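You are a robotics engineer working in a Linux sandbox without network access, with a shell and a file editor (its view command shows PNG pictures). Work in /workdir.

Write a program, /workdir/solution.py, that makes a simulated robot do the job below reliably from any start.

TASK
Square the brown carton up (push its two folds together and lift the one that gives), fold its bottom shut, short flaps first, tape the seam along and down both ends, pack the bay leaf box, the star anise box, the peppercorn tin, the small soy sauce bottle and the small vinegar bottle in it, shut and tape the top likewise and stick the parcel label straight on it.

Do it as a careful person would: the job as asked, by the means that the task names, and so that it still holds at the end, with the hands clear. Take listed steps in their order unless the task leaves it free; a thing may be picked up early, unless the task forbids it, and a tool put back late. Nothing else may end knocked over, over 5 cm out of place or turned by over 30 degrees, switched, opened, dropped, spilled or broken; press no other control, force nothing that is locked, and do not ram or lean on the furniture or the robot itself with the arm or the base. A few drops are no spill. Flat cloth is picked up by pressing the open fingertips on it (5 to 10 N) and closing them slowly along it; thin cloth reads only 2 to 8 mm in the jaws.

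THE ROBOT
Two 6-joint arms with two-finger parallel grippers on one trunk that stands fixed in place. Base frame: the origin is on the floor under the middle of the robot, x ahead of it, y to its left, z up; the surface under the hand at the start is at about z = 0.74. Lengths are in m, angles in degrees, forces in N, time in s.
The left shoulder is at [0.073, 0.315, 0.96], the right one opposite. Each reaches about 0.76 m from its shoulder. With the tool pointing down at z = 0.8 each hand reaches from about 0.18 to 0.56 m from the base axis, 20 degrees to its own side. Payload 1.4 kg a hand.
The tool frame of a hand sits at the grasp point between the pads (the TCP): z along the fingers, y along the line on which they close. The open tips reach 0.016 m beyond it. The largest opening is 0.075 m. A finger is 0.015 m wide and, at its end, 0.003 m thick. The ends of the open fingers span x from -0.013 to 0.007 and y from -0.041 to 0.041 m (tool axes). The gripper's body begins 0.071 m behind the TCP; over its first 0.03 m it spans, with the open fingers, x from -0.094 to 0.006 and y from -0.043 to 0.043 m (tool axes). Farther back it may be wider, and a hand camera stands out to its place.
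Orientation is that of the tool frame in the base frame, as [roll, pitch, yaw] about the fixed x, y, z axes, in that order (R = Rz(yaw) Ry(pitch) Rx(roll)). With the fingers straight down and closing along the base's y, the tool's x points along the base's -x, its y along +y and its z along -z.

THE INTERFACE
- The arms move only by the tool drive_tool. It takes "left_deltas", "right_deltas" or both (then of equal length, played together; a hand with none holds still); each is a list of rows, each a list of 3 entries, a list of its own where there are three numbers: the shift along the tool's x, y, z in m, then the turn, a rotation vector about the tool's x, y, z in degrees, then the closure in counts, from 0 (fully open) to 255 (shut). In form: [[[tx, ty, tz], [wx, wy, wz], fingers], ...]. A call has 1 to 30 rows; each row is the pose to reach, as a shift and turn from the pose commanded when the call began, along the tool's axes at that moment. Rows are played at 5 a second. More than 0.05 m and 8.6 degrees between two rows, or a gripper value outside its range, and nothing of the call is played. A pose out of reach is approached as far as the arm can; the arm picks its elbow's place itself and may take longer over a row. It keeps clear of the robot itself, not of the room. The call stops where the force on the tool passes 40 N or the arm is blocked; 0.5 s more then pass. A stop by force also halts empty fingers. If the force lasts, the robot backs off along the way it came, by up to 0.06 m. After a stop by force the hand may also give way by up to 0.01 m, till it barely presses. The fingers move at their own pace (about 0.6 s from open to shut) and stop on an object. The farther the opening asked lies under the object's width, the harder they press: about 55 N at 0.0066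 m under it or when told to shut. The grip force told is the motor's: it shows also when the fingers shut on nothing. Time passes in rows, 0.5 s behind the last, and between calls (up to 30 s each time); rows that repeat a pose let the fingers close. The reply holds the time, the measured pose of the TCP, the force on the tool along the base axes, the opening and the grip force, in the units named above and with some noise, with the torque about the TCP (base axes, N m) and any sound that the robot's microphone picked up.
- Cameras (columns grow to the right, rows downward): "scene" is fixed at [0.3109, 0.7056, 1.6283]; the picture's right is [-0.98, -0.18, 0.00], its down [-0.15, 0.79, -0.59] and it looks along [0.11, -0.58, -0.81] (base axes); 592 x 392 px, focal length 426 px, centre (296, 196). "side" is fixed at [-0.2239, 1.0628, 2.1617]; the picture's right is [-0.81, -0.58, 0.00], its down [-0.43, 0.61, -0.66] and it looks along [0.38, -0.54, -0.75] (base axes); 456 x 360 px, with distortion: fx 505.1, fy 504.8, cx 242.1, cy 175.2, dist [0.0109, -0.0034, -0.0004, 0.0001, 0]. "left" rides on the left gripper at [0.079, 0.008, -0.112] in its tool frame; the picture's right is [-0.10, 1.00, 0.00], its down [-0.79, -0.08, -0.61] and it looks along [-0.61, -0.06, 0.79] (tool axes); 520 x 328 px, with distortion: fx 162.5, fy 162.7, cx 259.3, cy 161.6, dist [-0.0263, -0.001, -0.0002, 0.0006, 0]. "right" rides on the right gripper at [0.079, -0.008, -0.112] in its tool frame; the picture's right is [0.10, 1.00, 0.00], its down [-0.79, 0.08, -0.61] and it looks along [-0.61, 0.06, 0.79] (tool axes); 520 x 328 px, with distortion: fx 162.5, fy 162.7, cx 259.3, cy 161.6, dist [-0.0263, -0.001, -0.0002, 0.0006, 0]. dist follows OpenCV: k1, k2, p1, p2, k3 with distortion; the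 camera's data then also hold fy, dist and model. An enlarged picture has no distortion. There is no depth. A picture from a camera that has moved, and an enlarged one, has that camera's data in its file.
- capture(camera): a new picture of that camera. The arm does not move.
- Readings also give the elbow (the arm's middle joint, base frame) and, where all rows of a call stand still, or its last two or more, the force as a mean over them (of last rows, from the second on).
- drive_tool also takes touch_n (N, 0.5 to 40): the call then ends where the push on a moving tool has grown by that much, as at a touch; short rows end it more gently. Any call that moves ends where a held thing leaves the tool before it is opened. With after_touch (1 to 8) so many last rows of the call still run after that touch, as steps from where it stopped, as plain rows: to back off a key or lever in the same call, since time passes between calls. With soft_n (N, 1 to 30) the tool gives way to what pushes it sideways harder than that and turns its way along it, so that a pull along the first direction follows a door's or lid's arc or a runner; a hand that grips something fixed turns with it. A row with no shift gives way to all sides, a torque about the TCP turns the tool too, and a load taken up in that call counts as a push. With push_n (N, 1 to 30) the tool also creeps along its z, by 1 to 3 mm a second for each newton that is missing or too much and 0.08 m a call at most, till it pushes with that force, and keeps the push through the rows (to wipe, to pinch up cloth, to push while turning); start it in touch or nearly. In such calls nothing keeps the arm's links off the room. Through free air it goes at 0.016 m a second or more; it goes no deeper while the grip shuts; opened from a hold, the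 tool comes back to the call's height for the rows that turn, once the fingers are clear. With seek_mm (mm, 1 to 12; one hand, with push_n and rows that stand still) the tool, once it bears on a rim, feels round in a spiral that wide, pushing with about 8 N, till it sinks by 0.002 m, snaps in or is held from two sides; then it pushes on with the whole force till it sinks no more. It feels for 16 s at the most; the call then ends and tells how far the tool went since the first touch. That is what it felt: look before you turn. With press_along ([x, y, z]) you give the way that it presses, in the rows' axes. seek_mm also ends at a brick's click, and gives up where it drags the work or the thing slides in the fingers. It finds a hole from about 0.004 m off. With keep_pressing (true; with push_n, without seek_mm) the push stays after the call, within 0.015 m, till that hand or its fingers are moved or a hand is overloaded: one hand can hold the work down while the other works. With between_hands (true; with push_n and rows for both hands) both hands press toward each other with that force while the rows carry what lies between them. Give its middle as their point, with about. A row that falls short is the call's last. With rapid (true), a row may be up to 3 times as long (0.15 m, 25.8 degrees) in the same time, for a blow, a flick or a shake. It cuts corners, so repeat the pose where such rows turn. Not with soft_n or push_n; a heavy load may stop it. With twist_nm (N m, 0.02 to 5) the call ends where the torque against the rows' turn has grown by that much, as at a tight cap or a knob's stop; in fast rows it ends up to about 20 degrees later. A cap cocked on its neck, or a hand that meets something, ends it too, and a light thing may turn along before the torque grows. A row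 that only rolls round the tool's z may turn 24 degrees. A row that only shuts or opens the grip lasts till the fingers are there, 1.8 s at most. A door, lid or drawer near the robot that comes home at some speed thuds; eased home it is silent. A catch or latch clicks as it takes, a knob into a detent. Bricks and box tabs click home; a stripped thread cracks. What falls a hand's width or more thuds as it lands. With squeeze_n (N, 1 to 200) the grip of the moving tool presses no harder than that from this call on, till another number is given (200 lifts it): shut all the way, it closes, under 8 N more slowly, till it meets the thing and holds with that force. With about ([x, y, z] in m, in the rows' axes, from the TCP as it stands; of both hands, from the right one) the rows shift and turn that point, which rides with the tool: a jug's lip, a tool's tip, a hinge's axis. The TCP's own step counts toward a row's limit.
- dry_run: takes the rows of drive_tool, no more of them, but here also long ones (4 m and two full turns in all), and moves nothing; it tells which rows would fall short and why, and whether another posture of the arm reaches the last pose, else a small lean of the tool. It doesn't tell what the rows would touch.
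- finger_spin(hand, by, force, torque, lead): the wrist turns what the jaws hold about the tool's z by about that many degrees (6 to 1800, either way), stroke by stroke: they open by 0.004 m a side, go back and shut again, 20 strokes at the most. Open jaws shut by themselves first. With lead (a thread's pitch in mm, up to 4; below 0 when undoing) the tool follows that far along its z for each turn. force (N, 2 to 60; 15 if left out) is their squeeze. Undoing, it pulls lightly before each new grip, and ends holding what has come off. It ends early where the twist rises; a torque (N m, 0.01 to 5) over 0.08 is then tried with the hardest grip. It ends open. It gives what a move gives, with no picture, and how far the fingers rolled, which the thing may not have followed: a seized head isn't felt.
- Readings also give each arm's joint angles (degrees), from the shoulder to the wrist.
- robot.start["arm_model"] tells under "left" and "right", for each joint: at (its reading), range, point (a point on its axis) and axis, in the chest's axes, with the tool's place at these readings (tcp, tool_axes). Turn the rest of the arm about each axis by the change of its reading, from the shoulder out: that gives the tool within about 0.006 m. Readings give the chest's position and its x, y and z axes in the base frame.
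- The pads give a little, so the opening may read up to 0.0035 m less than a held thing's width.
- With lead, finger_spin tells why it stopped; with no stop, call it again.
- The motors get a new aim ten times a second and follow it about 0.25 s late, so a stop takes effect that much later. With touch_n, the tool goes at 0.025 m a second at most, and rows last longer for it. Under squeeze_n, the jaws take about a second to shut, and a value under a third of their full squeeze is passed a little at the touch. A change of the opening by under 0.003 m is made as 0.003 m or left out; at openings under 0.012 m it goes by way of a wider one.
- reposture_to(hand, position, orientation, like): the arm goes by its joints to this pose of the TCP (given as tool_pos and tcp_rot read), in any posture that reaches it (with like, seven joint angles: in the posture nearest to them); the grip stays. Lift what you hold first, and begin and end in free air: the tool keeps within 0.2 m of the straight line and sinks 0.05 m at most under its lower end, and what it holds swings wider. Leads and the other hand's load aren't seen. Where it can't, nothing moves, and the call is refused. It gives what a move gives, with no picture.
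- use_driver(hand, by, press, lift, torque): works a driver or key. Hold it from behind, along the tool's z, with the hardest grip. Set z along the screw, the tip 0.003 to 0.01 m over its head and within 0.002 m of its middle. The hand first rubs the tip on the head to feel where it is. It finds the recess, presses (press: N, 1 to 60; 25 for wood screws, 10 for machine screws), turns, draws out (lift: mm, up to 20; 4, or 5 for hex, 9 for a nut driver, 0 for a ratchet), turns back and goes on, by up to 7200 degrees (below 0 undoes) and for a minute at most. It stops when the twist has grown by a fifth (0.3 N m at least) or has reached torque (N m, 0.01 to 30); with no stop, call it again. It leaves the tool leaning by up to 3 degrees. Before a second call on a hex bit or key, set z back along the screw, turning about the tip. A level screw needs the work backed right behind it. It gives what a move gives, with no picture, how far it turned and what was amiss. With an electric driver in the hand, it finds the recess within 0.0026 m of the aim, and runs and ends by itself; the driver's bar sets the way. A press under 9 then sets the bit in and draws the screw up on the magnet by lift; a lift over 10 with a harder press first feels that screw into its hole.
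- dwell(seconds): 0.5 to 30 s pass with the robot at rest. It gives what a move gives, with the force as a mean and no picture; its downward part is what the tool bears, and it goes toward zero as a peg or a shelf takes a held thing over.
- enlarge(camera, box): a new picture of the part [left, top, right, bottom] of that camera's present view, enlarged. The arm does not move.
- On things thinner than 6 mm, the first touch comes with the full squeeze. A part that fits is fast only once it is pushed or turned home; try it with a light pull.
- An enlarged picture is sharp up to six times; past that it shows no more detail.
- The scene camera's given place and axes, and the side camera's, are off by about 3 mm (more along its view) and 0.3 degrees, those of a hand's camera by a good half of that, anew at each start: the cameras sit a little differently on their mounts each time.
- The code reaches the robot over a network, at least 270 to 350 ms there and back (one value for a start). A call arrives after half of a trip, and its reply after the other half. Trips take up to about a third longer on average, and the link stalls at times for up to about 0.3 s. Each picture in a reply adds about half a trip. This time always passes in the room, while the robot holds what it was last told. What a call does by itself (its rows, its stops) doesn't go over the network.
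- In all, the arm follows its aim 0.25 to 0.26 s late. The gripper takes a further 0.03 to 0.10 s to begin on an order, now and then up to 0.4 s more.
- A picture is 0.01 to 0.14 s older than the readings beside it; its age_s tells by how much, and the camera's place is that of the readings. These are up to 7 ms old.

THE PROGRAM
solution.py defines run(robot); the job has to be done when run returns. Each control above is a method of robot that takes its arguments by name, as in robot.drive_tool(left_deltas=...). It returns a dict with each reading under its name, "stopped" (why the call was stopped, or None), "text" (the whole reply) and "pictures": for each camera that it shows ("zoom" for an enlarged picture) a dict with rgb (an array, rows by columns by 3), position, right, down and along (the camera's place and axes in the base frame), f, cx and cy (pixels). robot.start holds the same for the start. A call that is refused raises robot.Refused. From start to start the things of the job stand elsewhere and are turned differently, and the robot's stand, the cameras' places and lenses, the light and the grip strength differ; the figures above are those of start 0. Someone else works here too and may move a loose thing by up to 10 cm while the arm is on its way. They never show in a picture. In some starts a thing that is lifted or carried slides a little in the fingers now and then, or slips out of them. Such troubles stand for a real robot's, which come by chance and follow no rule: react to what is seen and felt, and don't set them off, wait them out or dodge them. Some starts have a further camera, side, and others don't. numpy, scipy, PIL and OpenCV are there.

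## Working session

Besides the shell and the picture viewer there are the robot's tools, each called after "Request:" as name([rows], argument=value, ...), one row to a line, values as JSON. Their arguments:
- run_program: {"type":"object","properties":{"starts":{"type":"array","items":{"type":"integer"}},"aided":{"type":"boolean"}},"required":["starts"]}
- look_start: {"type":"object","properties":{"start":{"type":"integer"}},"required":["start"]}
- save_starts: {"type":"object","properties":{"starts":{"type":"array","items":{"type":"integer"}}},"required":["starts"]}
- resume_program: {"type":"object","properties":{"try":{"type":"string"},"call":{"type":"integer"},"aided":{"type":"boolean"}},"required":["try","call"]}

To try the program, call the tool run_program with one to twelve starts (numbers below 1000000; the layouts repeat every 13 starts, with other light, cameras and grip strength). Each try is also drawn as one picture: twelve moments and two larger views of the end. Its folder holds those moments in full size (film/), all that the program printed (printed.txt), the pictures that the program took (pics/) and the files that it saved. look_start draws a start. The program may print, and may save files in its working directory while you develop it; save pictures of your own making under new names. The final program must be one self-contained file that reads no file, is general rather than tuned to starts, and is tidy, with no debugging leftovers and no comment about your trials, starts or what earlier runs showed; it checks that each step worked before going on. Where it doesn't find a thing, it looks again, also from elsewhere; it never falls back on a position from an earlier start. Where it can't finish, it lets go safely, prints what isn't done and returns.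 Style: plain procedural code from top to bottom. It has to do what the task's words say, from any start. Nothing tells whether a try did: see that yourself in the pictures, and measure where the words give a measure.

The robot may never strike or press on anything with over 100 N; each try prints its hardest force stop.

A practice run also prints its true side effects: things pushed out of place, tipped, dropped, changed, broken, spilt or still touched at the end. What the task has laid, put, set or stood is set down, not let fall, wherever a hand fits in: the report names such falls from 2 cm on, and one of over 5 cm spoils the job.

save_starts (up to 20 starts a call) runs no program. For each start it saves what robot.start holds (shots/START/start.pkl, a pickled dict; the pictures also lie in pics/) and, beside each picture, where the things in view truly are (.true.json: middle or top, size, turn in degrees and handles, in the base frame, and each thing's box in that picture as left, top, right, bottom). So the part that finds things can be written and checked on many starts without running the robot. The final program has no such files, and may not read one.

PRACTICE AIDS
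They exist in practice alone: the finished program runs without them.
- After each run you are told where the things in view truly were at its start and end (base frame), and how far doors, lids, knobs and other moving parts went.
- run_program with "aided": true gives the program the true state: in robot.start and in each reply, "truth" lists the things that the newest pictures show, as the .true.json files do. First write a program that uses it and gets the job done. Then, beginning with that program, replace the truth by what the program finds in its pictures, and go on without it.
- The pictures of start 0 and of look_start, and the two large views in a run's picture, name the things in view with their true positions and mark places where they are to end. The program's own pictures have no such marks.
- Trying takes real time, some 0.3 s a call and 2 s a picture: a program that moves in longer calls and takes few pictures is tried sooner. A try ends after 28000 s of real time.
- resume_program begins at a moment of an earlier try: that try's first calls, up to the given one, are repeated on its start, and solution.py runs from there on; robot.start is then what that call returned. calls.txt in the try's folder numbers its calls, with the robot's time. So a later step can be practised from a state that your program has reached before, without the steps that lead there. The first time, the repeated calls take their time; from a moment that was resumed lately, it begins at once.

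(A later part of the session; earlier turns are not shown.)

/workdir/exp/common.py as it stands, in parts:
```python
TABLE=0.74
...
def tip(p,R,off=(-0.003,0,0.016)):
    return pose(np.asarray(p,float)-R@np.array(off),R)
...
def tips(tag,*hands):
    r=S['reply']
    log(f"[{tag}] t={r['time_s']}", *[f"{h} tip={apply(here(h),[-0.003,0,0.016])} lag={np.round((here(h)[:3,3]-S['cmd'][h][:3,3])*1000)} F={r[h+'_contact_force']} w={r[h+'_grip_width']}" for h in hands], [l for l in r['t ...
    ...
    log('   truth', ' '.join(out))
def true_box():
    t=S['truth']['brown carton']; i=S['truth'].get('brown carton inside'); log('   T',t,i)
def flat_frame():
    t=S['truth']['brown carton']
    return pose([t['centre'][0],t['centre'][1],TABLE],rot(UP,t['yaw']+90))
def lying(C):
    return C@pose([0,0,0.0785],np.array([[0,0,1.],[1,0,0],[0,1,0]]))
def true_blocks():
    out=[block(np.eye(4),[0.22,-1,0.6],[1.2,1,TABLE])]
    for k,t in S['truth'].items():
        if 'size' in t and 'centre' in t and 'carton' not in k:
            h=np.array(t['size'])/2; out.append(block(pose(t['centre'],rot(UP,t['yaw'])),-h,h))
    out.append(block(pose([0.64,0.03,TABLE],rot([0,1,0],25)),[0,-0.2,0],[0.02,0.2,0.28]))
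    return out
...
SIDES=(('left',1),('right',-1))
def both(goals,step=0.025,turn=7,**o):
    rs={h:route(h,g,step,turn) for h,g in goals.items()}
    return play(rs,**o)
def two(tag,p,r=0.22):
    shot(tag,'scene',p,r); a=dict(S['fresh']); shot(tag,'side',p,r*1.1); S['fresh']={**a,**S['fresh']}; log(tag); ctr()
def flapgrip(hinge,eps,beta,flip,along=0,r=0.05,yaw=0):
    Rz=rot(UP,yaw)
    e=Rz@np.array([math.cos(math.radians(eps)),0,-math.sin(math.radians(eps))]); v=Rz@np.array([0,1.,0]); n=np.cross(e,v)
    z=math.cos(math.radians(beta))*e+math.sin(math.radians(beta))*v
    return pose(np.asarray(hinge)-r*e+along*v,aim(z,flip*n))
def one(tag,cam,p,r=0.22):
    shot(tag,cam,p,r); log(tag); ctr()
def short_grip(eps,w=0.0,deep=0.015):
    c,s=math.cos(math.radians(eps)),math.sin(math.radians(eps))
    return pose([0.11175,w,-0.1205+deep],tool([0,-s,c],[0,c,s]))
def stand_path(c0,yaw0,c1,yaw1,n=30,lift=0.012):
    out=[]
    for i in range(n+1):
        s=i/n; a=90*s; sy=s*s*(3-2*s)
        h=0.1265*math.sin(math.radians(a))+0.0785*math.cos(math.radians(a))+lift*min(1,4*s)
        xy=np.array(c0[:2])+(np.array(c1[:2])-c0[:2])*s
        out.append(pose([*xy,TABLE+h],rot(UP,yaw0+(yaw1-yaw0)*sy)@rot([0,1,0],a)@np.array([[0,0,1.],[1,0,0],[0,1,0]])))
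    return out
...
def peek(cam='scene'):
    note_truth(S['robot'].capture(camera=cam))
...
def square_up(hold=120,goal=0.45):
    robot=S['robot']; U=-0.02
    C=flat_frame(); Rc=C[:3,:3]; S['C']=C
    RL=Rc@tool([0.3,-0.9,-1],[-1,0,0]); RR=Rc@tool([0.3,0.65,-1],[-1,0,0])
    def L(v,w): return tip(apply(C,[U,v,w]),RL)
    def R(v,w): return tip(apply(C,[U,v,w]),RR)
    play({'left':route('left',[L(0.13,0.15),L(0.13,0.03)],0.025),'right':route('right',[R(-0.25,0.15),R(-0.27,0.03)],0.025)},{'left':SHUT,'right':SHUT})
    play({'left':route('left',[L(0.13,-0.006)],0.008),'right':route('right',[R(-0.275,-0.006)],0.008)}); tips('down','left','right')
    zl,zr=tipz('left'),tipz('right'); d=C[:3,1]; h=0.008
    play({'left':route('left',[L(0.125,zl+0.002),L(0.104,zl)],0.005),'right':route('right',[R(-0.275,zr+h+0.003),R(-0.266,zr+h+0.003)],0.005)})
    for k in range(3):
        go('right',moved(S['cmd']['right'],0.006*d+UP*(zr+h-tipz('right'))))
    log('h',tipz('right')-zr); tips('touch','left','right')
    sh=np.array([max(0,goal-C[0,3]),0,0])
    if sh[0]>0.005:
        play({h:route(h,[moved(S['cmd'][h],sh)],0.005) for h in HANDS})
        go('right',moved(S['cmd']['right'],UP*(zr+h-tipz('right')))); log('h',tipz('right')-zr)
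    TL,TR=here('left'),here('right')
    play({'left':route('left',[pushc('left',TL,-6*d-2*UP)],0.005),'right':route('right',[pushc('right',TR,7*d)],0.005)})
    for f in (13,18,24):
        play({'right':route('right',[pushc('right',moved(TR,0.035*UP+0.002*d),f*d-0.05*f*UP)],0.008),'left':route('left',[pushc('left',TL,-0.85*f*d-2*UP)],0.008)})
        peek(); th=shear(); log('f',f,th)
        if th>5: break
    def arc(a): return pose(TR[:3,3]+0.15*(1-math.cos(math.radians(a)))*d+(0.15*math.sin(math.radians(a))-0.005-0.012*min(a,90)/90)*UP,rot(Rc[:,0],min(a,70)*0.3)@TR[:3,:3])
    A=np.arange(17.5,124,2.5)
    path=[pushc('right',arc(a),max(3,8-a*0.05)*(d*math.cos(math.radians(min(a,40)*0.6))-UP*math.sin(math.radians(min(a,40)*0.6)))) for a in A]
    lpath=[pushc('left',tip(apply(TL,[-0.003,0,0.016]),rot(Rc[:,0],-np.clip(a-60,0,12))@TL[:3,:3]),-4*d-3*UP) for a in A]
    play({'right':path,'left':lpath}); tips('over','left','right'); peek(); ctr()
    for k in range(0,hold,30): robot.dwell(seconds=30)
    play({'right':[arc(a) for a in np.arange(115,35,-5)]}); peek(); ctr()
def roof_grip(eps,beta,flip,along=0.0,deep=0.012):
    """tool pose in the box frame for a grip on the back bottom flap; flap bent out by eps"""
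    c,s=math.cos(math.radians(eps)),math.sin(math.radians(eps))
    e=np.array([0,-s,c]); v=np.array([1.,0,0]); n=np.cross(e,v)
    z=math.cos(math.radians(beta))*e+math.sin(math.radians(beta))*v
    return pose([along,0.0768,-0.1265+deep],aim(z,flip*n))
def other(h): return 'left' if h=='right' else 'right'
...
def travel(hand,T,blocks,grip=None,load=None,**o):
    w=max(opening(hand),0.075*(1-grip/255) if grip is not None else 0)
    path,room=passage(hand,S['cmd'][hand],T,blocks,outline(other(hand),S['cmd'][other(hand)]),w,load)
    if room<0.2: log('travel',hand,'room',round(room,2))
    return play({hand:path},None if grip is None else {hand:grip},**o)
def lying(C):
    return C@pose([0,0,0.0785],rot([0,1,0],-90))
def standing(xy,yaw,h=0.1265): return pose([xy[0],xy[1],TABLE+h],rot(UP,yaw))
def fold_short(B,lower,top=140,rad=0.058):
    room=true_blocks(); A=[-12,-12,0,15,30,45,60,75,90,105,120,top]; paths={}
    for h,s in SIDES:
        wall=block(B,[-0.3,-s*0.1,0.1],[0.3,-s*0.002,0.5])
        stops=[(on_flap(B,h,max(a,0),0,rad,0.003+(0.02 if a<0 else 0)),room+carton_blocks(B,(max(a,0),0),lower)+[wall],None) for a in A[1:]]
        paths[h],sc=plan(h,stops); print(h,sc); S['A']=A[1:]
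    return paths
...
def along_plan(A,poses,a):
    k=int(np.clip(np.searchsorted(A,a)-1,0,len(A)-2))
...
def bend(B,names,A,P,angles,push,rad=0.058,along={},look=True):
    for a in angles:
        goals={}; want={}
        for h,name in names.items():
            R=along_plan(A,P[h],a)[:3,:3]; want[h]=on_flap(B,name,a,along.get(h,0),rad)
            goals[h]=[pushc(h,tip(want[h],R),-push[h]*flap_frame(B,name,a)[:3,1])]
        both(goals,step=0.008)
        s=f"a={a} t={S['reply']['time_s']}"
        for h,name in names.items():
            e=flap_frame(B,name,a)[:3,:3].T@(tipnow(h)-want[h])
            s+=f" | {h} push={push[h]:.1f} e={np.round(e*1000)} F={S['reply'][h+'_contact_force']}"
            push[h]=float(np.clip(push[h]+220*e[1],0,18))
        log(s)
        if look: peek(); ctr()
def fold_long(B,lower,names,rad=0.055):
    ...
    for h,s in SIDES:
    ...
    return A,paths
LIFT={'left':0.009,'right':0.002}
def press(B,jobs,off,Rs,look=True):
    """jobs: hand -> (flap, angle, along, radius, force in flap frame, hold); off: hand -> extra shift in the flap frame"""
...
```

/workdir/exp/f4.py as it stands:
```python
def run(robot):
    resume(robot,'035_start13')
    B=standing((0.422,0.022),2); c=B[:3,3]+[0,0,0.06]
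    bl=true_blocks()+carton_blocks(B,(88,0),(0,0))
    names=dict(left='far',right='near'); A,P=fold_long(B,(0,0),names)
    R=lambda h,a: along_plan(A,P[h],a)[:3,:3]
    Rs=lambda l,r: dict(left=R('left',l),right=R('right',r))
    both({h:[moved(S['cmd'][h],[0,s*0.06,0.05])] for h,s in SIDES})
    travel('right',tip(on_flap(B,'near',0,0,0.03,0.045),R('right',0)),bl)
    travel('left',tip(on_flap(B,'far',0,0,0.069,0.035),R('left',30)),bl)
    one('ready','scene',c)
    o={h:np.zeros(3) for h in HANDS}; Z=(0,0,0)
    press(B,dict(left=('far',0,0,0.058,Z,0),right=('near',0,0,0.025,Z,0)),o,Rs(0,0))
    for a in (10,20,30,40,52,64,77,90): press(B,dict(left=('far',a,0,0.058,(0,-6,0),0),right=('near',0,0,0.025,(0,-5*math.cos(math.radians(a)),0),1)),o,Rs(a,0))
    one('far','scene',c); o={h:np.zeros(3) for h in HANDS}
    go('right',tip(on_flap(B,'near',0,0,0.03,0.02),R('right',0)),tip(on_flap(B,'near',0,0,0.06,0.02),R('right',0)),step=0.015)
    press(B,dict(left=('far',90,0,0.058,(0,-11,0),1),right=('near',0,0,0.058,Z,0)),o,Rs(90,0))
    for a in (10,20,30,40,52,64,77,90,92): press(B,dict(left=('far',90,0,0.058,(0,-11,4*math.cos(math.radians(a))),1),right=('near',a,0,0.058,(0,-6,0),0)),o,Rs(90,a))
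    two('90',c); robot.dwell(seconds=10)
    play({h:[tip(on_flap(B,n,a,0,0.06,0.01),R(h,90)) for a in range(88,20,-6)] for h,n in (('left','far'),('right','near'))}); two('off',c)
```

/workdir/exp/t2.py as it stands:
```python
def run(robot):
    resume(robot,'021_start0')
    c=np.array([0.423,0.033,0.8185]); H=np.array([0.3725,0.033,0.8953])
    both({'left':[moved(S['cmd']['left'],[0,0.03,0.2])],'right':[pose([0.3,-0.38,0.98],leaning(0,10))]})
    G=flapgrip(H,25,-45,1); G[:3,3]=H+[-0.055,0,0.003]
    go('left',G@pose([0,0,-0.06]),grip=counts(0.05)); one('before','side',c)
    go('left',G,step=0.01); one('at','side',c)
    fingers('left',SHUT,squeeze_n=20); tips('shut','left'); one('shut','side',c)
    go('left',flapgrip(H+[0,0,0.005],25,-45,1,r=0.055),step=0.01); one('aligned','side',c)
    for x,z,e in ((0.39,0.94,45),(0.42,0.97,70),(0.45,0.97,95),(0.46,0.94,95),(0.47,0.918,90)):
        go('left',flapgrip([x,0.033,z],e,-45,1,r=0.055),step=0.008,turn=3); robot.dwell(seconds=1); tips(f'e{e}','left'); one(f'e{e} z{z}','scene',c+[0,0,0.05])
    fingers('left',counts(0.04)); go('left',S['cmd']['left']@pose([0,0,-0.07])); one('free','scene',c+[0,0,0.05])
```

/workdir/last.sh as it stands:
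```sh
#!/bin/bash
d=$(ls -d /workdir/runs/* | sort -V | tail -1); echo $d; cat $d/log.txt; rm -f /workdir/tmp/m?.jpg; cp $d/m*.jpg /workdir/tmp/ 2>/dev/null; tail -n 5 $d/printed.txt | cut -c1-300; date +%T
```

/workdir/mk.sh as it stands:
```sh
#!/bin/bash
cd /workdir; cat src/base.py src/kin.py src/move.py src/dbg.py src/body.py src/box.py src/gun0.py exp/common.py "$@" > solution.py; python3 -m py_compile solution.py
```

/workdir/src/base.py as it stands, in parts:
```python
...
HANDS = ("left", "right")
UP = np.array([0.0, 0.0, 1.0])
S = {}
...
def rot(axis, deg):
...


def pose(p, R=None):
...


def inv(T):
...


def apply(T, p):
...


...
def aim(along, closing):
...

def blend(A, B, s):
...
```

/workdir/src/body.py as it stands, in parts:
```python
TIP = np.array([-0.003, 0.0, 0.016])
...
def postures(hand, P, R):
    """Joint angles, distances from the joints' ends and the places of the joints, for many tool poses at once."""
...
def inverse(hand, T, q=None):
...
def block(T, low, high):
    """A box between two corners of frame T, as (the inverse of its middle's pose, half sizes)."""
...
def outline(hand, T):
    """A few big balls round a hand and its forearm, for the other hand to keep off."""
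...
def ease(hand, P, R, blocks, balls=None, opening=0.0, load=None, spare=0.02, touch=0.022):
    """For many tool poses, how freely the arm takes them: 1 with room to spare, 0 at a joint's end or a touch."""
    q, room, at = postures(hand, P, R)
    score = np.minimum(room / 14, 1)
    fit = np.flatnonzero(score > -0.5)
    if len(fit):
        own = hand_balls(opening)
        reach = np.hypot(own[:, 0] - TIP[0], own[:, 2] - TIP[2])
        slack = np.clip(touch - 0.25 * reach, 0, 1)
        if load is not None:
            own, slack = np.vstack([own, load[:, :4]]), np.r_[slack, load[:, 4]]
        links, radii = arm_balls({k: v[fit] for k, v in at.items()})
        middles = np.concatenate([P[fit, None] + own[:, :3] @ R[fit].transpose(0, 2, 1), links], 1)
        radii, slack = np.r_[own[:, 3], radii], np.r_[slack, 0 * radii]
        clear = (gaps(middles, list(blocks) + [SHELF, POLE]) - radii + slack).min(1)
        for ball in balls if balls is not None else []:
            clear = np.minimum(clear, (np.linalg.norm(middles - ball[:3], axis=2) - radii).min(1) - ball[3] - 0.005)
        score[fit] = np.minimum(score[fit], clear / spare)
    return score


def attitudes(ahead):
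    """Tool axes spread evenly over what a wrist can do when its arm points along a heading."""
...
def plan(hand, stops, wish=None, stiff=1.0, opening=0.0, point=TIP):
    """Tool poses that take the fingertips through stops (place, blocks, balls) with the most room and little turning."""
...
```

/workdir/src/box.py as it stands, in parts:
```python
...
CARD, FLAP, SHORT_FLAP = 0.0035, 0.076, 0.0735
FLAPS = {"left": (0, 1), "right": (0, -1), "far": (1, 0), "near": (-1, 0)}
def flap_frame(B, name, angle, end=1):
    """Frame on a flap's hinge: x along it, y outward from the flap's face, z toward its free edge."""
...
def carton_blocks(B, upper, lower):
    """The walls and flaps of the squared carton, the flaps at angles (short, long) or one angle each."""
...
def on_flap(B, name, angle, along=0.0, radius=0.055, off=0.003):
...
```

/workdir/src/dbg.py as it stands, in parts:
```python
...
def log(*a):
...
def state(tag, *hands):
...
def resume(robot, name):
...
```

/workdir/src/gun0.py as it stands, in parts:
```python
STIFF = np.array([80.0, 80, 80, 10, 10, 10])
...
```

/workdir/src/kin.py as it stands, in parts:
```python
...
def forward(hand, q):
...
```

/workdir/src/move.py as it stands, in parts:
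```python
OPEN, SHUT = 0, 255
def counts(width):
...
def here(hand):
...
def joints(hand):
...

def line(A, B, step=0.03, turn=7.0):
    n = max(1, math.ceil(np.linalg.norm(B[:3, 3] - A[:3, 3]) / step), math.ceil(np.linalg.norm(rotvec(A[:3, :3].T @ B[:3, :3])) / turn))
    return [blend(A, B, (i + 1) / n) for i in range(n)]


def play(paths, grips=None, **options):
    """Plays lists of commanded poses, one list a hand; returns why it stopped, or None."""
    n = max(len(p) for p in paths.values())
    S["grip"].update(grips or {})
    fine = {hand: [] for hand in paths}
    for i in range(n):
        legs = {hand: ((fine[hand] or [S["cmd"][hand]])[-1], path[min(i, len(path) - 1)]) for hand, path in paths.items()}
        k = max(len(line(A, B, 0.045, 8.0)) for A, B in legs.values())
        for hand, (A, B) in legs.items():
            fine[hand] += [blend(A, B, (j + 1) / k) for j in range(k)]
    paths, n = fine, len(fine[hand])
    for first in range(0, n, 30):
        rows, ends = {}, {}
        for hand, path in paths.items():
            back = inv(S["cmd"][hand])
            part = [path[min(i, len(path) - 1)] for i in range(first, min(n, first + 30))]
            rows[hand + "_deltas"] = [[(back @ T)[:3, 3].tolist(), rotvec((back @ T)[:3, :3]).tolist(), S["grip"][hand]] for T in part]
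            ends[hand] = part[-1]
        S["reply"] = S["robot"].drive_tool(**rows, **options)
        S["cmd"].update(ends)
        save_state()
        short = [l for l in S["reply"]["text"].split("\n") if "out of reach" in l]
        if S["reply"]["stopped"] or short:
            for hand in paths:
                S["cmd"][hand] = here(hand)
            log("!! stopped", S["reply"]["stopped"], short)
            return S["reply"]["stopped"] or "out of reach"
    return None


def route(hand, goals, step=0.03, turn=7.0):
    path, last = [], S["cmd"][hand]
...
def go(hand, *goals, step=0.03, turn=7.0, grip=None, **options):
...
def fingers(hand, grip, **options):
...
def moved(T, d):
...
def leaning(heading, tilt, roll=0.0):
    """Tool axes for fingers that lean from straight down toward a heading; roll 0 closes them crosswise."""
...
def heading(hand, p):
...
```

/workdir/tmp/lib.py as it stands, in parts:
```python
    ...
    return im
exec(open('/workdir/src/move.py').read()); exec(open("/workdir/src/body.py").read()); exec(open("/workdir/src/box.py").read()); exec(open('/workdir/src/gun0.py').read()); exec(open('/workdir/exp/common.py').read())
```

```bash
cd /workdir; ./last.sh | sed 's/tilt=90 z=[^]]*]//; s/ [lr]bf=[0-9]*//g; s/ [lrb]w=[0-9]*//g'
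```

```text
/workdir/runs/039_start13
resumed at 278.8 state of 266.8
travel left room -0.74
!! stopped None ['left hand out of reach, approached as far as the arm can: row 2 (row 2: joint 4 at its end (1 is at the shoulder); short by 0.037 m and 4.0 degrees)']
ready
   truth c=[0.356, 0.022, 0.866] yaw=-87.0  bbf=-1 Fbf=-1 btf=1
t=307.6 | left a=0 o=[0. 0. 0.] e=[-1. -1. -5.] F=[10.4, -1.5, 4.6] | right a=0 o=[0. 0. 0.] e=[ 3. -1. 67.] F=[-2.1, 0.5, -0.4]
   truth c=[0.353, 0.021, 0.866] yaw=-86.0  Fbf=-1 bbf=-1 Ftf=1
!! stopped None ['right hand out of reach, approached as far as the arm can: row 3 (row 3: joint 4 at its end (1 is at the shoulder); short by 0.008 m and 1.0 degrees)']
t=309.6 | left a=10 o=[1. 1. 2.] e=[ 4.  0. 17.] F=[-8.5, 2.7, 0.6] | right a=0 o=[ -1.   1. -20.] e=[ 2. -5. 60.] F=[-3.1, -1.1, 2.7]
   truth c=[0.349, 0.021, 0.866] yaw=-87.0  Fbf=5 bbf=13 Ftf=3
t=312.9 | left a=20 o=[-1.  1. -6.] e=[  3. -28.  -1.] F=[-6.1, 0.8, 1.8] | right a=0 o=[ -2.   1. -20.] e=[ 1. -5. 12.] F=[-6.6, -1.2, 5.6]
   truth c=[0.352, 0.021, 0.866] yaw=-87.0  Fbf=6 bbf=48 Ftf=0
t=314.5 | left a=30 o=[-2. 20. -5.] e=[  4.  -8. -10.] F=[-8.3, 0.0, -1.0] | right a=0 o=[ -2.   1. -20.] e=[-1. -5.  4.] F=[-4.3, 0.8, 2.0]
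   truth c=[0.355, 0.021, 0.866] yaw=-87.0  bbf=45 Fbf=4 Ftf=-1
t=316.2 | left a=40 o=[-4. 20. -0.] e=[ -4.  -9. -10.] F=[10.5, -1.5, 3.5] | right a=0 o=[ -2.   1. -20.] e=[-1. -4.  3.] F=[-4.2, -0.6, 0.6]
   truth c=[0.353, 0.021, 0.866] yaw=-87.0  bbf=53 Fbf=4 Ftf=0
t=317.9 | left a=52 o=[-2. 20.  5.] e=[-8. -9. -5.] F=[12.3, -0.5, 4.5] | right a=0 o=[ -2.   1. -20.] e=[-0. -3.  2.] F=[-4.9, -1.4, 1.9]
   truth c=[0.353, 0.021, 0.866] yaw=-87.0  Fbf=4 bbf=62 Ftf=1
t=319.7 | left a=64 o=[ 1. 20.  7.] e=[ -9. -15.   9.] F=[11.0, -0.1, 3.6] | right a=0 o=[ -2.   1. -20.] e=[-0. -3. -2.] F=[-3.0, 0.5, 0.6]
   truth c=[0.353, 0.021, 0.866] yaw=-87.0  Fbf=3 bbf=76 Ftf=1
t=321.8 | left a=77 o=[ 5. 20.  3.] e=[ -7. -19.  20.] F=[-0.7, 1.7, 2.7] | right a=0 o=[ -2.   1. -19.] e=[-1. -3. -9.] F=[-1.7, 1.3, 1.1]
   truth c=[0.353, 0.021, 0.866] yaw=-87.0  Fbf=1 bbf=87 Ftf=1
t=323.5 | left a=90 o=[ 8. 20. -7.] e=[ -6. -10.  23.] F=[4.8, 0.0, 6.9] | right a=0 o=[ -1.   1. -13.] e=[ -3.  -2. -20.] F=[0.1, 0.9, -4.0]
   truth c=[0.353, 0.021, 0.866] yaw=-87.0  Fbf=1 bbf=90 Ftf=1
far
   truth c=[0.353, 0.021, 0.866] yaw=-87.0  Fbf=1 bbf=90 Ftf=1
t=328.5 | left a=90 o=[0. 0. 0.] e=[-15. -29.  34.] F=[-0.3, -0.2, 11.9] | right a=0 o=[0. 0. 0.] e=[-4. -3. -6.] F=[-1.0, -1.2, 0.8]
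   truth c=[0.359, 0.026, 0.866] yaw=-87.0  Fbf=1 bbf=91 Ftf=0
t=330.6 | left a=90 o=[  6.   0. -20.] e=[-13. -29.  33.] F=[-2.2, 2.7, 13.3] | right a=10 o=[2. 3. 3.] e=[-10.  -8.  -6.] F=[-4.9, 0.5, -0.6]
   truth c=[0.363, 0.026, 0.866] yaw=-87.0  Fbf=4 bbf=91 Ftf=-2
t=332.1 | left a=90 o=[ 10.   0. -20.] e=[-12. -31.  28.] F=[-3.3, 3.5, 12.5] | right a=20 o=[6. 9. 6.] e=[-9. -5. -5.] F=[-4.4, -1.0, -0.6]
   truth c=[0.368, 0.026, 0.866] yaw=-87.0  Fbf=5 bbf=91 Ftf=-4
t=333.8 | left a=90 o=[ 10.   0. -20.] e=[-10. -32.  24.] F=[-0.1, 3.4, 12.2] | right a=30 o=[10. 13.  9.] e=[-10.  -5.  -3.] F=[-6.1, -3.6, 3.9]
   truth c=[0.376, 0.024, 0.866] yaw=-85.0  Fbf=6 bbf=91 Ftf=-2
t=335.5 | left a=90 o=[ 10.   0. -20.] e=[-11. -33.  23.] F=[-0.4, 0.3, 10.8] | right a=40 o=[10. 17. 10.] e=[-7. -4. -4.] F=[-4.4, -2.4, 0.2]
   truth c=[0.383, 0.024, 0.866] yaw=-83.0  Fbf=5 bbf=91 Ftf=-3
t=337.4 | left a=90 o=[ 10.   0. -20.] e=[-11. -35.  21.] F=[0.4, 1.6, 11.8] | right a=52 o=[10. 20. 12.] e=[-15. -20. -17.] F=[-1.1, 0.5, -4.7]
   truth c=[0.391, 0.024, 0.866] yaw=-80.0  Fbf=1 bbf=90 Ftf=-3
t=339.2 | left a=90 o=[ 10.   0. -20.] e=[-11. -35.  20.] F=[-0.6, 0.3, 10.0] | right a=64 o=[10. 20. 20.] e=[-16. -32. -23.] F=[-4.0, -1.1, -1.8]
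   truth c=[0.391, 0.023, 0.866] yaw=-80.0  Fbf=1 bbf=90 Ftf=-3
t=341.1 | left a=90 o=[ 10.   0. -20.] e=[-11. -35.  18.] F=[0.7, -0.5, 9.6] | right a=77 o=[10. 20. 20.] e=[-18. -43. -19.] F=[-5.6, -2.8, 0.7]
   truth c=[0.394, 0.022, 0.866] yaw=-79.0  Fbf=1 bbf=90 Ftf=-2
t=342.8 | left a=90 o=[ 10.   0. -20.] e=[-12. -36.  12.] F=[-0.6, -0.9, 8.6] | right a=90 o=[10. 20. 20.] e=[-17. -36.  -3.] F=[-6.0, -4.2, -0.1]
   truth c=[0.404, 0.02, 0.866] yaw=-75.0  Fbf=3 bbf=90 Ftf=-2
t=344.3 | left a=90 o=[ 10.   0. -20.] e=[-12. -36.  12.] F=[-3.1, -0.2, 8.2] | right a=92 o=[10. 20. 20.] e=[-17. -36.  -2.] F=[-4.8, -2.0, 1.0]
   truth c=[0.405, 0.02, 0.866] yaw=-75.0  Fbf=4 bbf=90 Ftf=-2
90
   truth c=[0.405, 0.02, 0.866] yaw=-75.0  Fbf=4 bbf=90 ltf=1 Ftf=-2
off
   truth c=[0.408, 0.017, 0.866] yaw=-72.0  Fbf=1 bbf=53 Ftf=-0 btf=2
left 0.5695139437913894
right 0.7723567823916397
14:58:14
```

```bash
cd /workdir
python3 - <<'E'
m=open('src/move.py').read()
m=m.replace('''            fine[hand] += [blend(A, B, (j + 1) / k) for j in range(k)]
''','''            fine[hand] += [blend(A, B, (j + 1) / k) for j in range(k)]
''').replace('''    fine = {hand: [] for hand in paths}
''','''    paths = {hand: [within_reach(hand, T) for T in path] for hand, path in paths.items()}
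    fine = {hand: [] for hand in paths}
''')
old=m[m.index('        short = ['):m.index('    return None\n\n\ndef route')]
new='''        short = [hand for hand in paths if hand + " hand out of reach" in S["reply"]["text"]]
        if S["reply"]["stopped"] or short:
            for hand in short or paths:
                S["cmd"][hand] = aimed(hand)
            log("!! stopped", S["reply"]["stopped"], [l for l in S["reply"]["text"].split("\\n") if "out of reach" in l])
            return S["reply"]["stopped"] or "out of reach"
'''
m=m.replace(old,new)
m=m.replace('def line(A, B','''def within_reach(hand, T):
    arm = S["arm"][hand]
    q = inverse(hand, T)[0]
    held = np.clip(q, np.maximum(arm["low"] + 1.5, [-999, -999, 19, -999, -999, -999]), arm["high"] - 1.5)
    if np.array_equal(q, held):
        return T
    log("!! clipped", hand, q.round())
    return forward(hand, held)[0]


def aimed(hand):
    """The pose that the arm is aiming at, reckoned from how hard its motors pull."""
    q = joints(hand)
    F, points, axes = forward(hand, q)
    torque = np.cross(axes, F[:3, 3] - points) @ S["reply"][hand + "_contact_force"] + axes @ S["reply"][hand + "_wrist_torque"]
    return forward(hand, q - np.degrees(torque / STIFF))[0] @ inv(F) @ here(hand)


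def line(A, B''')
open('src/move.py','w').write(m)
d=open('src/dbg.py').read()
open('src/dbg.py','w').write(d)
c=open('exp/common.py').read()
c=c.replace('''F={S['reply'][h+'_contact_force']}"
        off''','''F={S['reply'][h+'_contact_force']} d={np.round((aimed(h)-S['cmd'][h])[:3,3]*1000)}"
        off''')
open('exp/common.py','w').write(c)
c=open('exp/f4.py').read()
c=c.replace("travel('left',tip(on_flap(B,'far',0,0,0.069,0.035),R('left',30)),bl)","travel('left',tip(on_flap(B,'far',0,0,0.069,0.03),RF),bl)")
c=c.replace("    R=lambda h,a:","    RF=plan('left',[(on_flap(B,'far',0,0,0.069,0.03),bl,None)],lambda i,R:-(R*P['left'][0][:3,:3]).sum((1,2)))[0][0][:3,:3]\n    R=lambda h,a:")
c=c.replace("0,0,0.03,0.045),R('right',0)","0,0,0.045,0.04),R('right',45)").replace("Rs(0,0)","Rs(0,45)").replace("Rs(a,0)","Rs(a,45)").replace("R('right',0)","R('right',45)").replace("Rs(90,0)","Rs(90,45)").replace("Rs(90,a)","Rs(90,max(a,45))")
open('exp/f4.py','w').write(c)
E
sed -i 's/^exec(open(.\/workdir\/src\/move.py/log=print\n&/' tmp/lib.py
cat > tmp/a.py <<'E'
exec(open('/workdir/tmp/lay.py').read().split("if __name__")[0])
hist,_=pickle.load(open('/workdir/runs/033_start13/state.pkl','rb'))
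S.update(hist[max(hist)])
B=standing((0.422,0.022),2); bl=true_blocks()+carton_blocks(B,(88,0),(0,0))
names=dict(left='far',right='near'); A,P=fold_long(B,(0,0),names)
RF=plan('left',[(on_flap(B,'far',0,0,0.069,0.03),bl,None)],lambda i,R:-(R*P['left'][0][:3,:3]).sum((1,2)))[0][0][:3,:3]
print(inverse('left',tip(on_flap(B,'far',0,0,0.069,0.03),RF)))
for h in P:
    for a,T in list(zip(A,P[h])): print(h,a,'z',T[:3,2].round(2),'x',T[:3,0].round(2),inverse(h,T)[0].round())
R=along_plan(A,P['right'],45)[:3,:3]
for r,o in ((0.045,0.04),(0.025,0.003),(0.06,0.02)): T=tip(on_flap(B,'near',0,0,r,o),R); print(inverse('right',T),ease('right',T[None,:3,3],T[None,:3,:3],bl))
E
python3 tmp/a.py
```

```text
left 0.5695139437913894
right 0.7723567823916397
(array([15.1602, 49.8801, 44.2308, 60.0505, 48.0268, 39.9982]), 14.230792139498064)
left -12 z [ 0.09 -0.74 -0.67] x [-0.98 -0.17  0.05] [15. 51. 45. 61. 47. 36.]
left 0 z [ 0.17 -0.56 -0.81] x [-0.91 -0.41  0.1 ] [19. 42. 55. 60. 61. 51.]
left 15 z [-0.12 -0.73 -0.67] x [-0.71 -0.41  0.57] [15. 56. 40. 78. 42. 59.]
left 30 z [-0.12 -0.73 -0.67] x [-0.71 -0.41  0.57] [15. 50. 52. 72. 42. 59.]
left 45 z [-0.12 -0.73 -0.67] x [-0.71 -0.41  0.57] [16. 46. 60. 67. 42. 60.]
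left 60 z [-0.12 -0.73 -0.67] x [-0.87 -0.25  0.43] [16. 45. 63. 64. 43. 46.]
left 75 z [ 0.09 -0.74 -0.67] x [-0.91 -0.34  0.24] [18. 30. 90. 35. 48. 54.]
left 90 z [ 0.3  -0.68 -0.67] x [-0.9  -0.43  0.04] [ 20.  21. 107.  14.  58.  58.]
right -12 z [ 0.92  0.37 -0.1 ] x [-0.36  0.93  0.1 ] [ 63.   7. 160. -69. 131. 101.]
right 0 z [ 0.92  0.37 -0.1 ] x [-0.36  0.93  0.1 ] [ 59.   9. 158. -69. 127. 101.]
right 15 z [ 0.92  0.37 -0.1 ] x [-0.36  0.93  0.1 ] [ 56.  10. 156. -69. 124. 100.]
right 30 z [ 0.92  0.37 -0.1 ] x [-0.36  0.93  0.1 ] [ 54.  13. 154. -70. 122. 100.]
right 45 z [ 0.92  0.37 -0.1 ] x [-0.38  0.91 -0.16] [ 52.  13. 152. -69. 120.  84.]
right 60 z [ 0.84  0.44 -0.31] x [-0.52  0.8  -0.3 ] [ 46.   5. 145. -40. 108.  77.]
right 75 z [ 0.84  0.44 -0.31] x [-0.52  0.8  -0.3 ] [ 45.   8. 145. -44. 107.  77.]
right 90 z [ 0.73  0.46 -0.5 ] x [-0.62  0.76 -0.21] [ 41.   7. 136. -23.  98.  81.]
(array([ 66.8152,   5.1513, 161.6012, -68.3181, 134.5491,  86.9386]), 13.398806086955545) [0.9571]
(array([ 59.1044,  15.5291, 158.4406, -76.4577, 126.9124,  85.5282]), 11.54228477537508) [0.8244]
(array([ 62.5037,   2.0923, 158.5813, -62.7982, 130.2811,  86.1104]), 16.418747807103216) [1.]
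```

```bash
cd /workdir; cat > tmp/a.py <<'E'
exec(open('/workdir/tmp/lay.py').read().split("if __name__")[0])
import itertools
tab=[block(np.eye(4),[0.25,-1,0.6],[1.2,1,TABLE]),block(pose([0.62,0.03,TABLE],rot([0,1,0],25)),[0,-0.2,0],[0.02,0.2,0.28])]
def best(hand,B,name,lower):
    short=name in HANDS
    R=attitudes(heading(hand,B[:3,3])); ok=np.ones(len(R),bool); mg=np.full(len(R),99.)
    out=B[:3,:3]@np.array([*FLAPS[name],0.])
    ok&=(R[:,:,2]@out<-0.1)
    for a,off in ((0,0.035),(0,0.003),(45,0.003),(90,0.003)):
        P=on_flap(B,name,a,0,0.058,off)-R@TIP
        room=postures(hand,P,R)[1]; mg=np.minimum(mg,room); ok&=mg>0
        k=np.flatnonzero(ok)
        if not len(k): return 0
        ok[k]&=ease(hand,P[k],R[k],tab+carton_blocks(B,(a,0) if short else (90,a),lower))>np.minimum(0.6,room[k]/14-0.01)
    return int(mg[ok].max()) if ok.any() else 0
for x,y in ((0.38,0),(0.42,0),(0.46,0),(0.42,-0.07),(0.46,-0.07)):
    s=f'{x} {y}:'
    for yaw in (0,15,30,45,60):
        s+=f'  yaw{yaw}'
        for h,lower in ((0.1265,(0,0)),(0.054,(90,90))):
            B=standing((x,y),yaw,h)
            s+=' '+','.join(str(best(hd,B,n,lower)) for hd,n in (('left','left'),('right','right'),('left','far'),('right','near')))
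    print(s)
E
time python3 tmp/a.py
```

```text
0.38 0:  yaw0 50,50,0,54 55,55,14,56  yaw15 50,49,27,51 52,56,41,52  yaw30 48,37,47,51 49,53,50,52  yaw45 48,17,56,51 48,34,58,52  yaw60 48,0,56,51 49,8,58,52
0.42 0:  yaw0 53,53,0,58 58,58,1,60  yaw15 54,42,20,54 54,55,32,56  yaw30 51,29,42,54 53,34,48,56  yaw45 50,7,57,55 52,29,55,55  yaw60 51,0,61,54 52,0,65,56
0.46 0:  yaw0 55,55,0,62 64,64,0,61  yaw15 57,41,3,58 60,52,3,61  yaw30 53,7,27,58 55,29,38,57  yaw45 52,0,52,58 52,8,59,57  yaw60 52,0,62,59 52,0,61,61
0.42 -0.07:  yaw0 56,49,0,51 62,55,0,52  yaw15 59,38,6,50 61,54,23,52  yaw30 53,19,43,50 55,35,49,51  yaw45 52,15,57,50 53,33,63,51  yaw60 53,0,68,50 55,5,64,52
0.46 -0.07:  yaw0 57,49,0,54 66,58,0,56  yaw15 61,39,0,53 63,52,4,55  yaw30 59,14,27,53 62,32,37,55  yaw45 54,0,55,53 57,23,58,55  yaw60 57,0,62,54 60,0,68,56
real	0m27.241s
user	0m31.403s
sys	0m0.584s
```

```bash
cd /workdir
python3 - <<'E'
b=open('src/body.py').read()
b=b.replace("score = np.minimum(room / 14, 1)","score = np.minimum(np.minimum(room / 14, 0.55 + room / 90), 1)")
open('src/body.py','w').write(b)
c=open('exp/common.py').read()
import re
for name in ('flapgrip','short_grip','stand_path','roof_grip','fold_short','fold_long','bend','true_box','lying'):
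    c=re.sub(r'(?m)^def %s\(.*\n(?:    .*\n)*'%name,'',c)
c+='''def lying(C): return C@pose([0,0,0.0785],rot([0,1,0],-90))
def flap_grip(name,along,beta,eps,flip,deep=0.012):
    R=rot([1,0,0],-eps)@aim([-math.sin(math.radians(beta)),0,-math.cos(math.radians(beta))],[0,flip,0])
    return flap_frame(np.eye(4),name,0)@pose([along,CARD/2,FLAP-deep],R)
def stand_path(c0,yaw0,c1,yaw1,n=30,lift=0.012,h0=0.0785,h1=0.1265):
    out=[]
    for i in range(n+1):
        s=i/n; a=90*s; sy=s*s*(3-2*s)
        h=h1*math.sin(math.radians(a))+h0*math.cos(math.radians(a))+lift*min(1,4*s)
        xy=np.array(c0[:2])+(np.array(c1[:2])-c0[:2])*s
        out.append(pose([*xy,TABLE+h],rot(UP,yaw0+(yaw1-yaw0)*sy)@rot([0,1,0],a-90)))
    return out
def true_standing(h=0.1265):
    peek(); t=S['truth']['brown carton inside']; return standing(t['top'],(t['yaw']+90+60)%180-60,h)
def fold_plan(B,lower,names,A,extra=(),rad=0.058):
    room=true_blocks(); paths={}
    for h,s in SIDES:
        name=names[h]; short=name in HANDS; o=other(h); out=flap_frame(B,name,0)[:3,1]
        wall=block(standing(B[:2,3],0,B[2,3]-TABLE),[-0.3,-s*0.1,0.2],[0.3,s*0.0,0.5])
        stops=[(on_flap(B,name,max(a,0),0,rad,0.003+(0.035 if a<0 else 0))+LIFT[h]*UP,room+carton_blocks(B,(max(a,0),0) if short else (90,max(a,0)),lower)+[wall],outline(o,paths[o][i]) if o in paths else None) for i,a in enumerate(A)]
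        paths[h],sc=plan(h,stops,lambda i,R:3*np.maximum(R[:,:,2]@out+0.35,0)**2,2.0); log(h,name,'score',round(sc,2),inverse(h,paths[h][0])[0].round(),inverse(h,paths[h][-1])[0].round(),paths[h][0][:3,2].round(2),paths[h][-1][:3,2].round(2))
    return paths
def fold_short(B,lower,look=True):
    A=[-12,0,20,45,70,90,110,125,140]; names={h:h for h in HANDS}
    P=fold_plan(B,lower,names,A); bl=true_blocks()+carton_blocks(B,(0,0),lower)
    for h in ('right','left'): travel(h,P[h][0],bl,grip=SHUT)
    o={h:np.zeros(3) for h in HANDS}
    for a in (0,10,20,30,42,54,66,78,92,106,120,134,138):
        f=np.interp(a,[0,10,40,75,100,140],[0,4.5,5.5,5.5,4.5,3.5])
        press(B,{h:(h,a,0,0.058,(0,-f,0),0) for h in HANDS},o,{h:along_plan(A,P[h],a)[:3,:3] for h in HANDS},look)
    robot=S['robot']; robot.dwell(seconds=5)
    both({h:P[h][:2:-1]+[moved(P[h][3],[0,0,0.04])] for h in HANDS},step=0.015)
def fold_long(B,lower,look=True):
    A=[-12,0,20,45,70,90]; names=dict(left='far',right='near')
    P=fold_plan(B,lower,names,A); bl=true_blocks()+carton_blocks(B,(88,0),lower)
    R=lambda h,a: along_plan(A,P[h],a)[:3,:3]
    Rs=lambda l,r: dict(left=R('left',l),right=R('right',r))
    travel('right',tip(on_flap(B,'near',0,0,0.03,0.04),R('right',0)),bl); travel('left',P['left'][0],bl)
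    o={h:np.zeros(3) for h in HANDS}; Z=(0,0,0); cs=lambda a: math.cos(math.radians(a))
    press(B,dict(left=('far',0,0,0.058,Z,0),right=('near',0,0,0.025,Z,0)),o,Rs(0,0),look)
    for a in (10,20,30,42,54,66,78,90): press(B,dict(left=('far',a,0,0.058,(0,-6,0),0),right=('near',0,0,0.025,(0,-5*cs(a),0),1)),o,Rs(a,0),look)
    o={h:np.zeros(3) for h in HANDS}
    go('right',tip(on_flap(B,'near',0,0,0.03,0.02),R('right',0)),tip(on_flap(B,'near',0,0,0.06,0.02),R('right',0)),step=0.015)
    press(B,dict(left=('far',90,0,0.058,(0,-11,0),1),right=('near',0,0,0.058,Z,0)),o,Rs(90,0),look)
    for a in (10,20,30,42,54,66,78,90,92): press(B,dict(left=('far',90,0,0.058,(0,-11,4*cs(a)),1),right=('near',a,0,0.058,(0,-6,0),0)),o,Rs(90,a),look)
    S['robot'].dwell(seconds=5)
    play({h:[tip(on_flap(B,n,a,0,0.06,0.01)+LIFT[h]*UP,R(h,90)) for a in range(88,20,-6)] for h,n in names.items()})
'''
open('exp/common.py','w').write(c)
E
cat > exp/f5.py <<'E'

def run(robot):
    resume(robot,'032_start13'); peek()
    C=flat_frame(); c=apply(C,[0,0,0.0785]); B=lying(C)
    bl=true_blocks()+carton_blocks(B,(0,0),(0,0))
    G=lambda e: flap_grip('far',0.04,45,e,-1)
    go('left',moved(S['cmd']['left'],[0,0.02,0.03]))
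    travel('left',pose([0.3,0.4,0.98],leaning(0,10)),bl)
    travel('right',B@pose([0,0,0.05])@G(32),bl,grip=counts(0.06))
    go('right',B@G(32),step=0.008)
    fingers('right',SHUT,squeeze_n=20); tips('shut','right')
    path=stand_path(B[:2,3],S['truth']['brown carton']['yaw']+90,(0.41,-0.01),27,24)
    es=np.interp(range(25),[0,8,24],[32,10,0])
    play({'right':[path[i]@G(es[i]) for i in range(1,25)]})
    go('right',moved(S['cmd']['right'],-0.014*UP),step=0.004)
    fingers('right',counts(0.03)); go('right',moved(S['cmd']['right'],0.06*UP)); one('free','scene',c+[0,0,0.05])
    B=true_standing(); fold_short(B,(0,0)); one('short','scene',c+[0,0,0.05])
    B=true_standing(); fold_long(B,(0,0)); two('long',c+[0,0,0.05])
E
./mk.sh exp/f5.py
cat > tmp/a.py <<'E'
exec(open('/workdir/tmp/lay.py').read().split("if __name__")[0])
hist,_=pickle.load(open('/workdir/runs/033_start13/state.pkl','rb'))
S.update(hist[max(hist)])
B=standing((0.41,-0.01),27)
fold_plan(B,(0,0),{h:h for h in HANDS},[-12,0,20,45,70,90,110,125,140])
fold_plan(B,(0,0),dict(left='far',right='near'),[-12,0,20,45,70,90])
path=stand_path((0.441,0.033),6,(0.41,-0.01),27,24); es=np.interp(range(25),[0,8,24],[32,10,0])
for i in range(0,25,6): T=path[i]@flap_grip('far',0.04,45,es[i],-1); print(T[:3,3],T[:3,2],inverse('right',T))
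E
python3 tmp/a.py
```

```text
left left score 0.93 [ 24. -21. 129.  27.  69. -34.] [ 35.  19. 102.  38.  78. -30.] [ 0.44 -0.6  -0.67] [ 0.16 -0.37 -0.91]
right right score 0.72 [ 13.  22.  80.  57.  61. -56.] [ 27.  33.  82.  53.  69. -60.] [ 0.21  0.55 -0.81] [ 0.    0.41 -0.91]
left far score 0.88 [ 15.  36.  66.  54.  33. -83.] [ 25.  20. 105.  20.  38. -68.] [-0.01 -0.87 -0.5 ] [-0.01 -0.87 -0.5 ]
right near score 0.93 [ 26. -19. 136.  20.  43. -71.] [ 26.   8. 125.   4.  44. -71.] [ 0.11  0.86 -0.5 ] [ 0.11  0.86 -0.5 ]
[ 0.3313 -0.0187  0.8952] [ 0.5225  0.7659 -0.3747] (array([ 49.6187,   6.1344, 158.6367, -52.6522,  84.3629, -68.4481]), 16.363271917534405)
[ 0.3643 -0.0296  0.9877] [ 0.4359  0.7877 -0.4353] (array([ 39.381 , -11.5479, 139.9937, -10.9574,  70.5908, -70.8912]), 35.00627248110587)
[ 0.4113 -0.0344  1.0322] [ 0.2119  0.8002 -0.561 ] (array([ 28.5143,   1.0597, 107.6656,  25.9077,  52.9856, -78.064 ]), 39.93597635342927)
[ 0.4586 -0.025   1.0341] [-0.0763  0.7388 -0.6696] (array([ 24.3938,  31.5607,  58.503 ,  70.5508,  45.2205, -89.0995]), 17.44922277319425)
[ 0.4965 -0.0108  0.993 ] [-0.321   0.63   -0.7071] (array([ 24.0395,  63.1443,  13.7608, 106.0515,  45.0764, -94.1831]), -18.051510009236694)
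```

```bash
cd /workdir; cat > tmp/a.py <<'E'
exec(open('/workdir/tmp/lay.py').read().split("if __name__")[0])
import itertools
for hand,sg,flips in (('right',1,(-1,1)),('left',-1,(1,-1))):
  for flip in flips:
    for beta in (25,35,45,55,65):
      s=f'{hand} flip{flip} b{beta}:'
      for al in (0.06,0.0,-0.04):
        st=[round(inverse(hand,standing((0.441,y),yw,0.0785)@pose([0,0,0],rot([0,1,0],-90))@pose([0,0,0.04])@flap_grip('far',sg*al,sg*beta,32,flip))[1]) for y,yw in ((0.03,6),(0.18,0))]
        en=[round(inverse(hand,standing((x,y),yw,0.14)@flap_grip('far',sg*al,sg*beta,0,flip))[1]) for x,y,yw in ((0.41,-0.01,27),(0.38,-0.03,27),(0.38,-0.03,15),(0.41,0.01,-27))]
        s+=f'  al{al} {st} {en}'
      print(s)
E
python3 tmp/a.py
```

```text
right flip-1 b25:  al0.06 [17, 46] [-17, -19, -16, 23]  al0.0 [30, 45] [-16, -16, -16, 6]  al-0.04 [39, 45] [-16, -16, -16, -16]
right flip-1 b35:  al0.06 [11, 51] [-18, -20, -6, 37]  al0.0 [23, 54] [-16, -16, -5, 32]  al-0.04 [31, 53] [-16, -16, -16, 14]
right flip-1 b45:  al0.06 [7, 43] [-20, -23, -1, 52]  al0.0 [17, 53] [-16, -16, 7, 49]  al-0.04 [25, 59] [-16, -16, 9, 38]
right flip-1 b55:  al0.06 [4, 34] [-24, -27, 1, 54]  al0.0 [13, 41] [-16, -18, 14, 58]  al-0.04 [21, 46] [-16, -16, 21, 54]
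right flip-1 b65:  al0.06 [4, 23] [-31, -34, 0, 48]  al0.0 [12, 30] [-19, -22, 20, 53]  al-0.04 [16, 35] [-16, -5, 25, 56]
right flip1 b25:  al0.06 [6, -9] [-17, -19, -1, -22]  al0.0 [2, -12] [-16, -16, 3, -27]  al-0.04 [-1, -13] [-16, -16, 3, -30]
right flip1 b35:  al0.06 [5, -4] [-18, -20, 3, -22]  al0.0 [7, -6] [-16, -16, 9, -28]  al-0.04 [4, -7] [-16, -7, 13, -31]
right flip1 b45:  al0.06 [7, 0] [-20, -22, 5, -24]  al0.0 [9, -2] [-16, -11, 15, -31]  al-0.04 [6, -3] [-16, -1, 16, -34]
right flip1 b55:  al0.06 [10, 2] [-23, -26, 6, -28]  al0.0 [10, 0] [-16, -10, 20, -35]  al-0.04 [7, 0] [-16, 3, 16, -38]
right flip1 b65:  al0.06 [11, 2] [-29, -32, 5, -35]  al0.0 [8, 1] [-19, -13, 23, -40]  al-0.04 [7, 0] [-16, 3, 14, -43]
left flip1 b25:  al0.06 [18, -5] [23, 26, 19, -17]  al0.0 [31, -3] [6, 18, -1, -16]  al-0.04 [41, 2] [-16, -16, -16, -16]
left flip1 b35:  al0.06 [10, -6] [37, 41, 32, -18]  al0.0 [23, -6] [32, 37, 28, -16]  al-0.04 [32, -3] [14, 23, 10, -16]
left flip1 b45:  al0.06 [3, -3] [52, 55, 46, -20]  al0.0 [15, -8] [49, 54, 45, -16]  al-0.04 [24, -7] [38, 44, 34, -16]
left flip1 b55:  al0.06 [-2, -14] [54, 57, 47, -24]  al0.0 [10, -8] [58, 62, 52, -16]  al-0.04 [18, -8] [54, 60, 50, -16]
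left flip1 b65:  al0.06 [-5, -61] [48, 52, 40, -31]  al0.0 [6, -4] [53, 57, 46, -19]  al-0.04 [13, -7] [56, 60, 49, -16]
left flip-1 b25:  al0.06 [-2, -2] [-22, -26, -12, -17]  al0.0 [-8, -7] [-27, -32, -19, -16]  al-0.04 [-10, -6] [-30, -35, -23, -16]
left flip-1 b35:  al0.06 [-3, 3] [-22, -27, -12, -18]  al0.0 [-1, -5] [-28, -33, -20, -16]  al-0.04 [-3, -6] [-31, -35, -24, -16]
left flip-1 b45:  al0.06 [-3, 12] [-24, -29, -14, -20]  al0.0 [3, 0] [-31, -35, -22, -16]  al-0.04 [1, -3] [-34, -38, -26, -16]
left flip-1 b55:  al0.06 [-1, 16] [-28, -33, -18, -23]  al0.0 [5, 6] [-35, -38, -26, -16]  al-0.04 [3, 2] [-38, -41, -30, -16]
left flip-1 b65:  al0.06 [-9, 13] [-35, -39, -26, -29]  al0.0 [-4, 13] [-40, -44, -33, -19]  al-0.04 [1, 8] [-43, -46, -37, -16]
```

```bash
cd /workdir; python3 - <<'E'
c=open('exp/f5.py').read()
c=c.replace("flap_grip('far',0.04,45,e,-1)","flap_grip('far',0.02,-45,e,1)")
c=c.replace("travel('left',pose([0.3,0.4,0.98],leaning(0,10)),bl)","go('right',moved(S['cmd']['right'],[0,-0.04,0.03])); travel('right',pose([0.33,-0.3,0.98],leaning(0,10)),bl)")
c=c.replace("travel('right',B@","travel('left',B@").replace("go('right',B@G","go('left',B@G").replace("fingers('right'","fingers('left'").replace("'shut','right'","'shut','left'").replace("play({'right'","play({'left'").replace("go('right',moved(S['cmd']['right'],-0.014","go('left',moved(S['cmd']['left'],-0.014").replace("go('right',moved(S['cmd']['right'],0.06*UP))","go('left',moved(S['cmd']['left'],0.06*UP))")
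c=c.replace("G(32)","moved0(G(28))").replace("[32,10,0]","[28,10,0]").replace("def run","def moved0(T): return moved(T,[0.009,0,0])\ndef run").replace("[path[i]@G(es[i])","[moved(path[i]@G(es[i]),0.009*UP)")
open('exp/f5.py','w').write(c)
E
./mk.sh exp/f5.py
```

```text
(no output)
```

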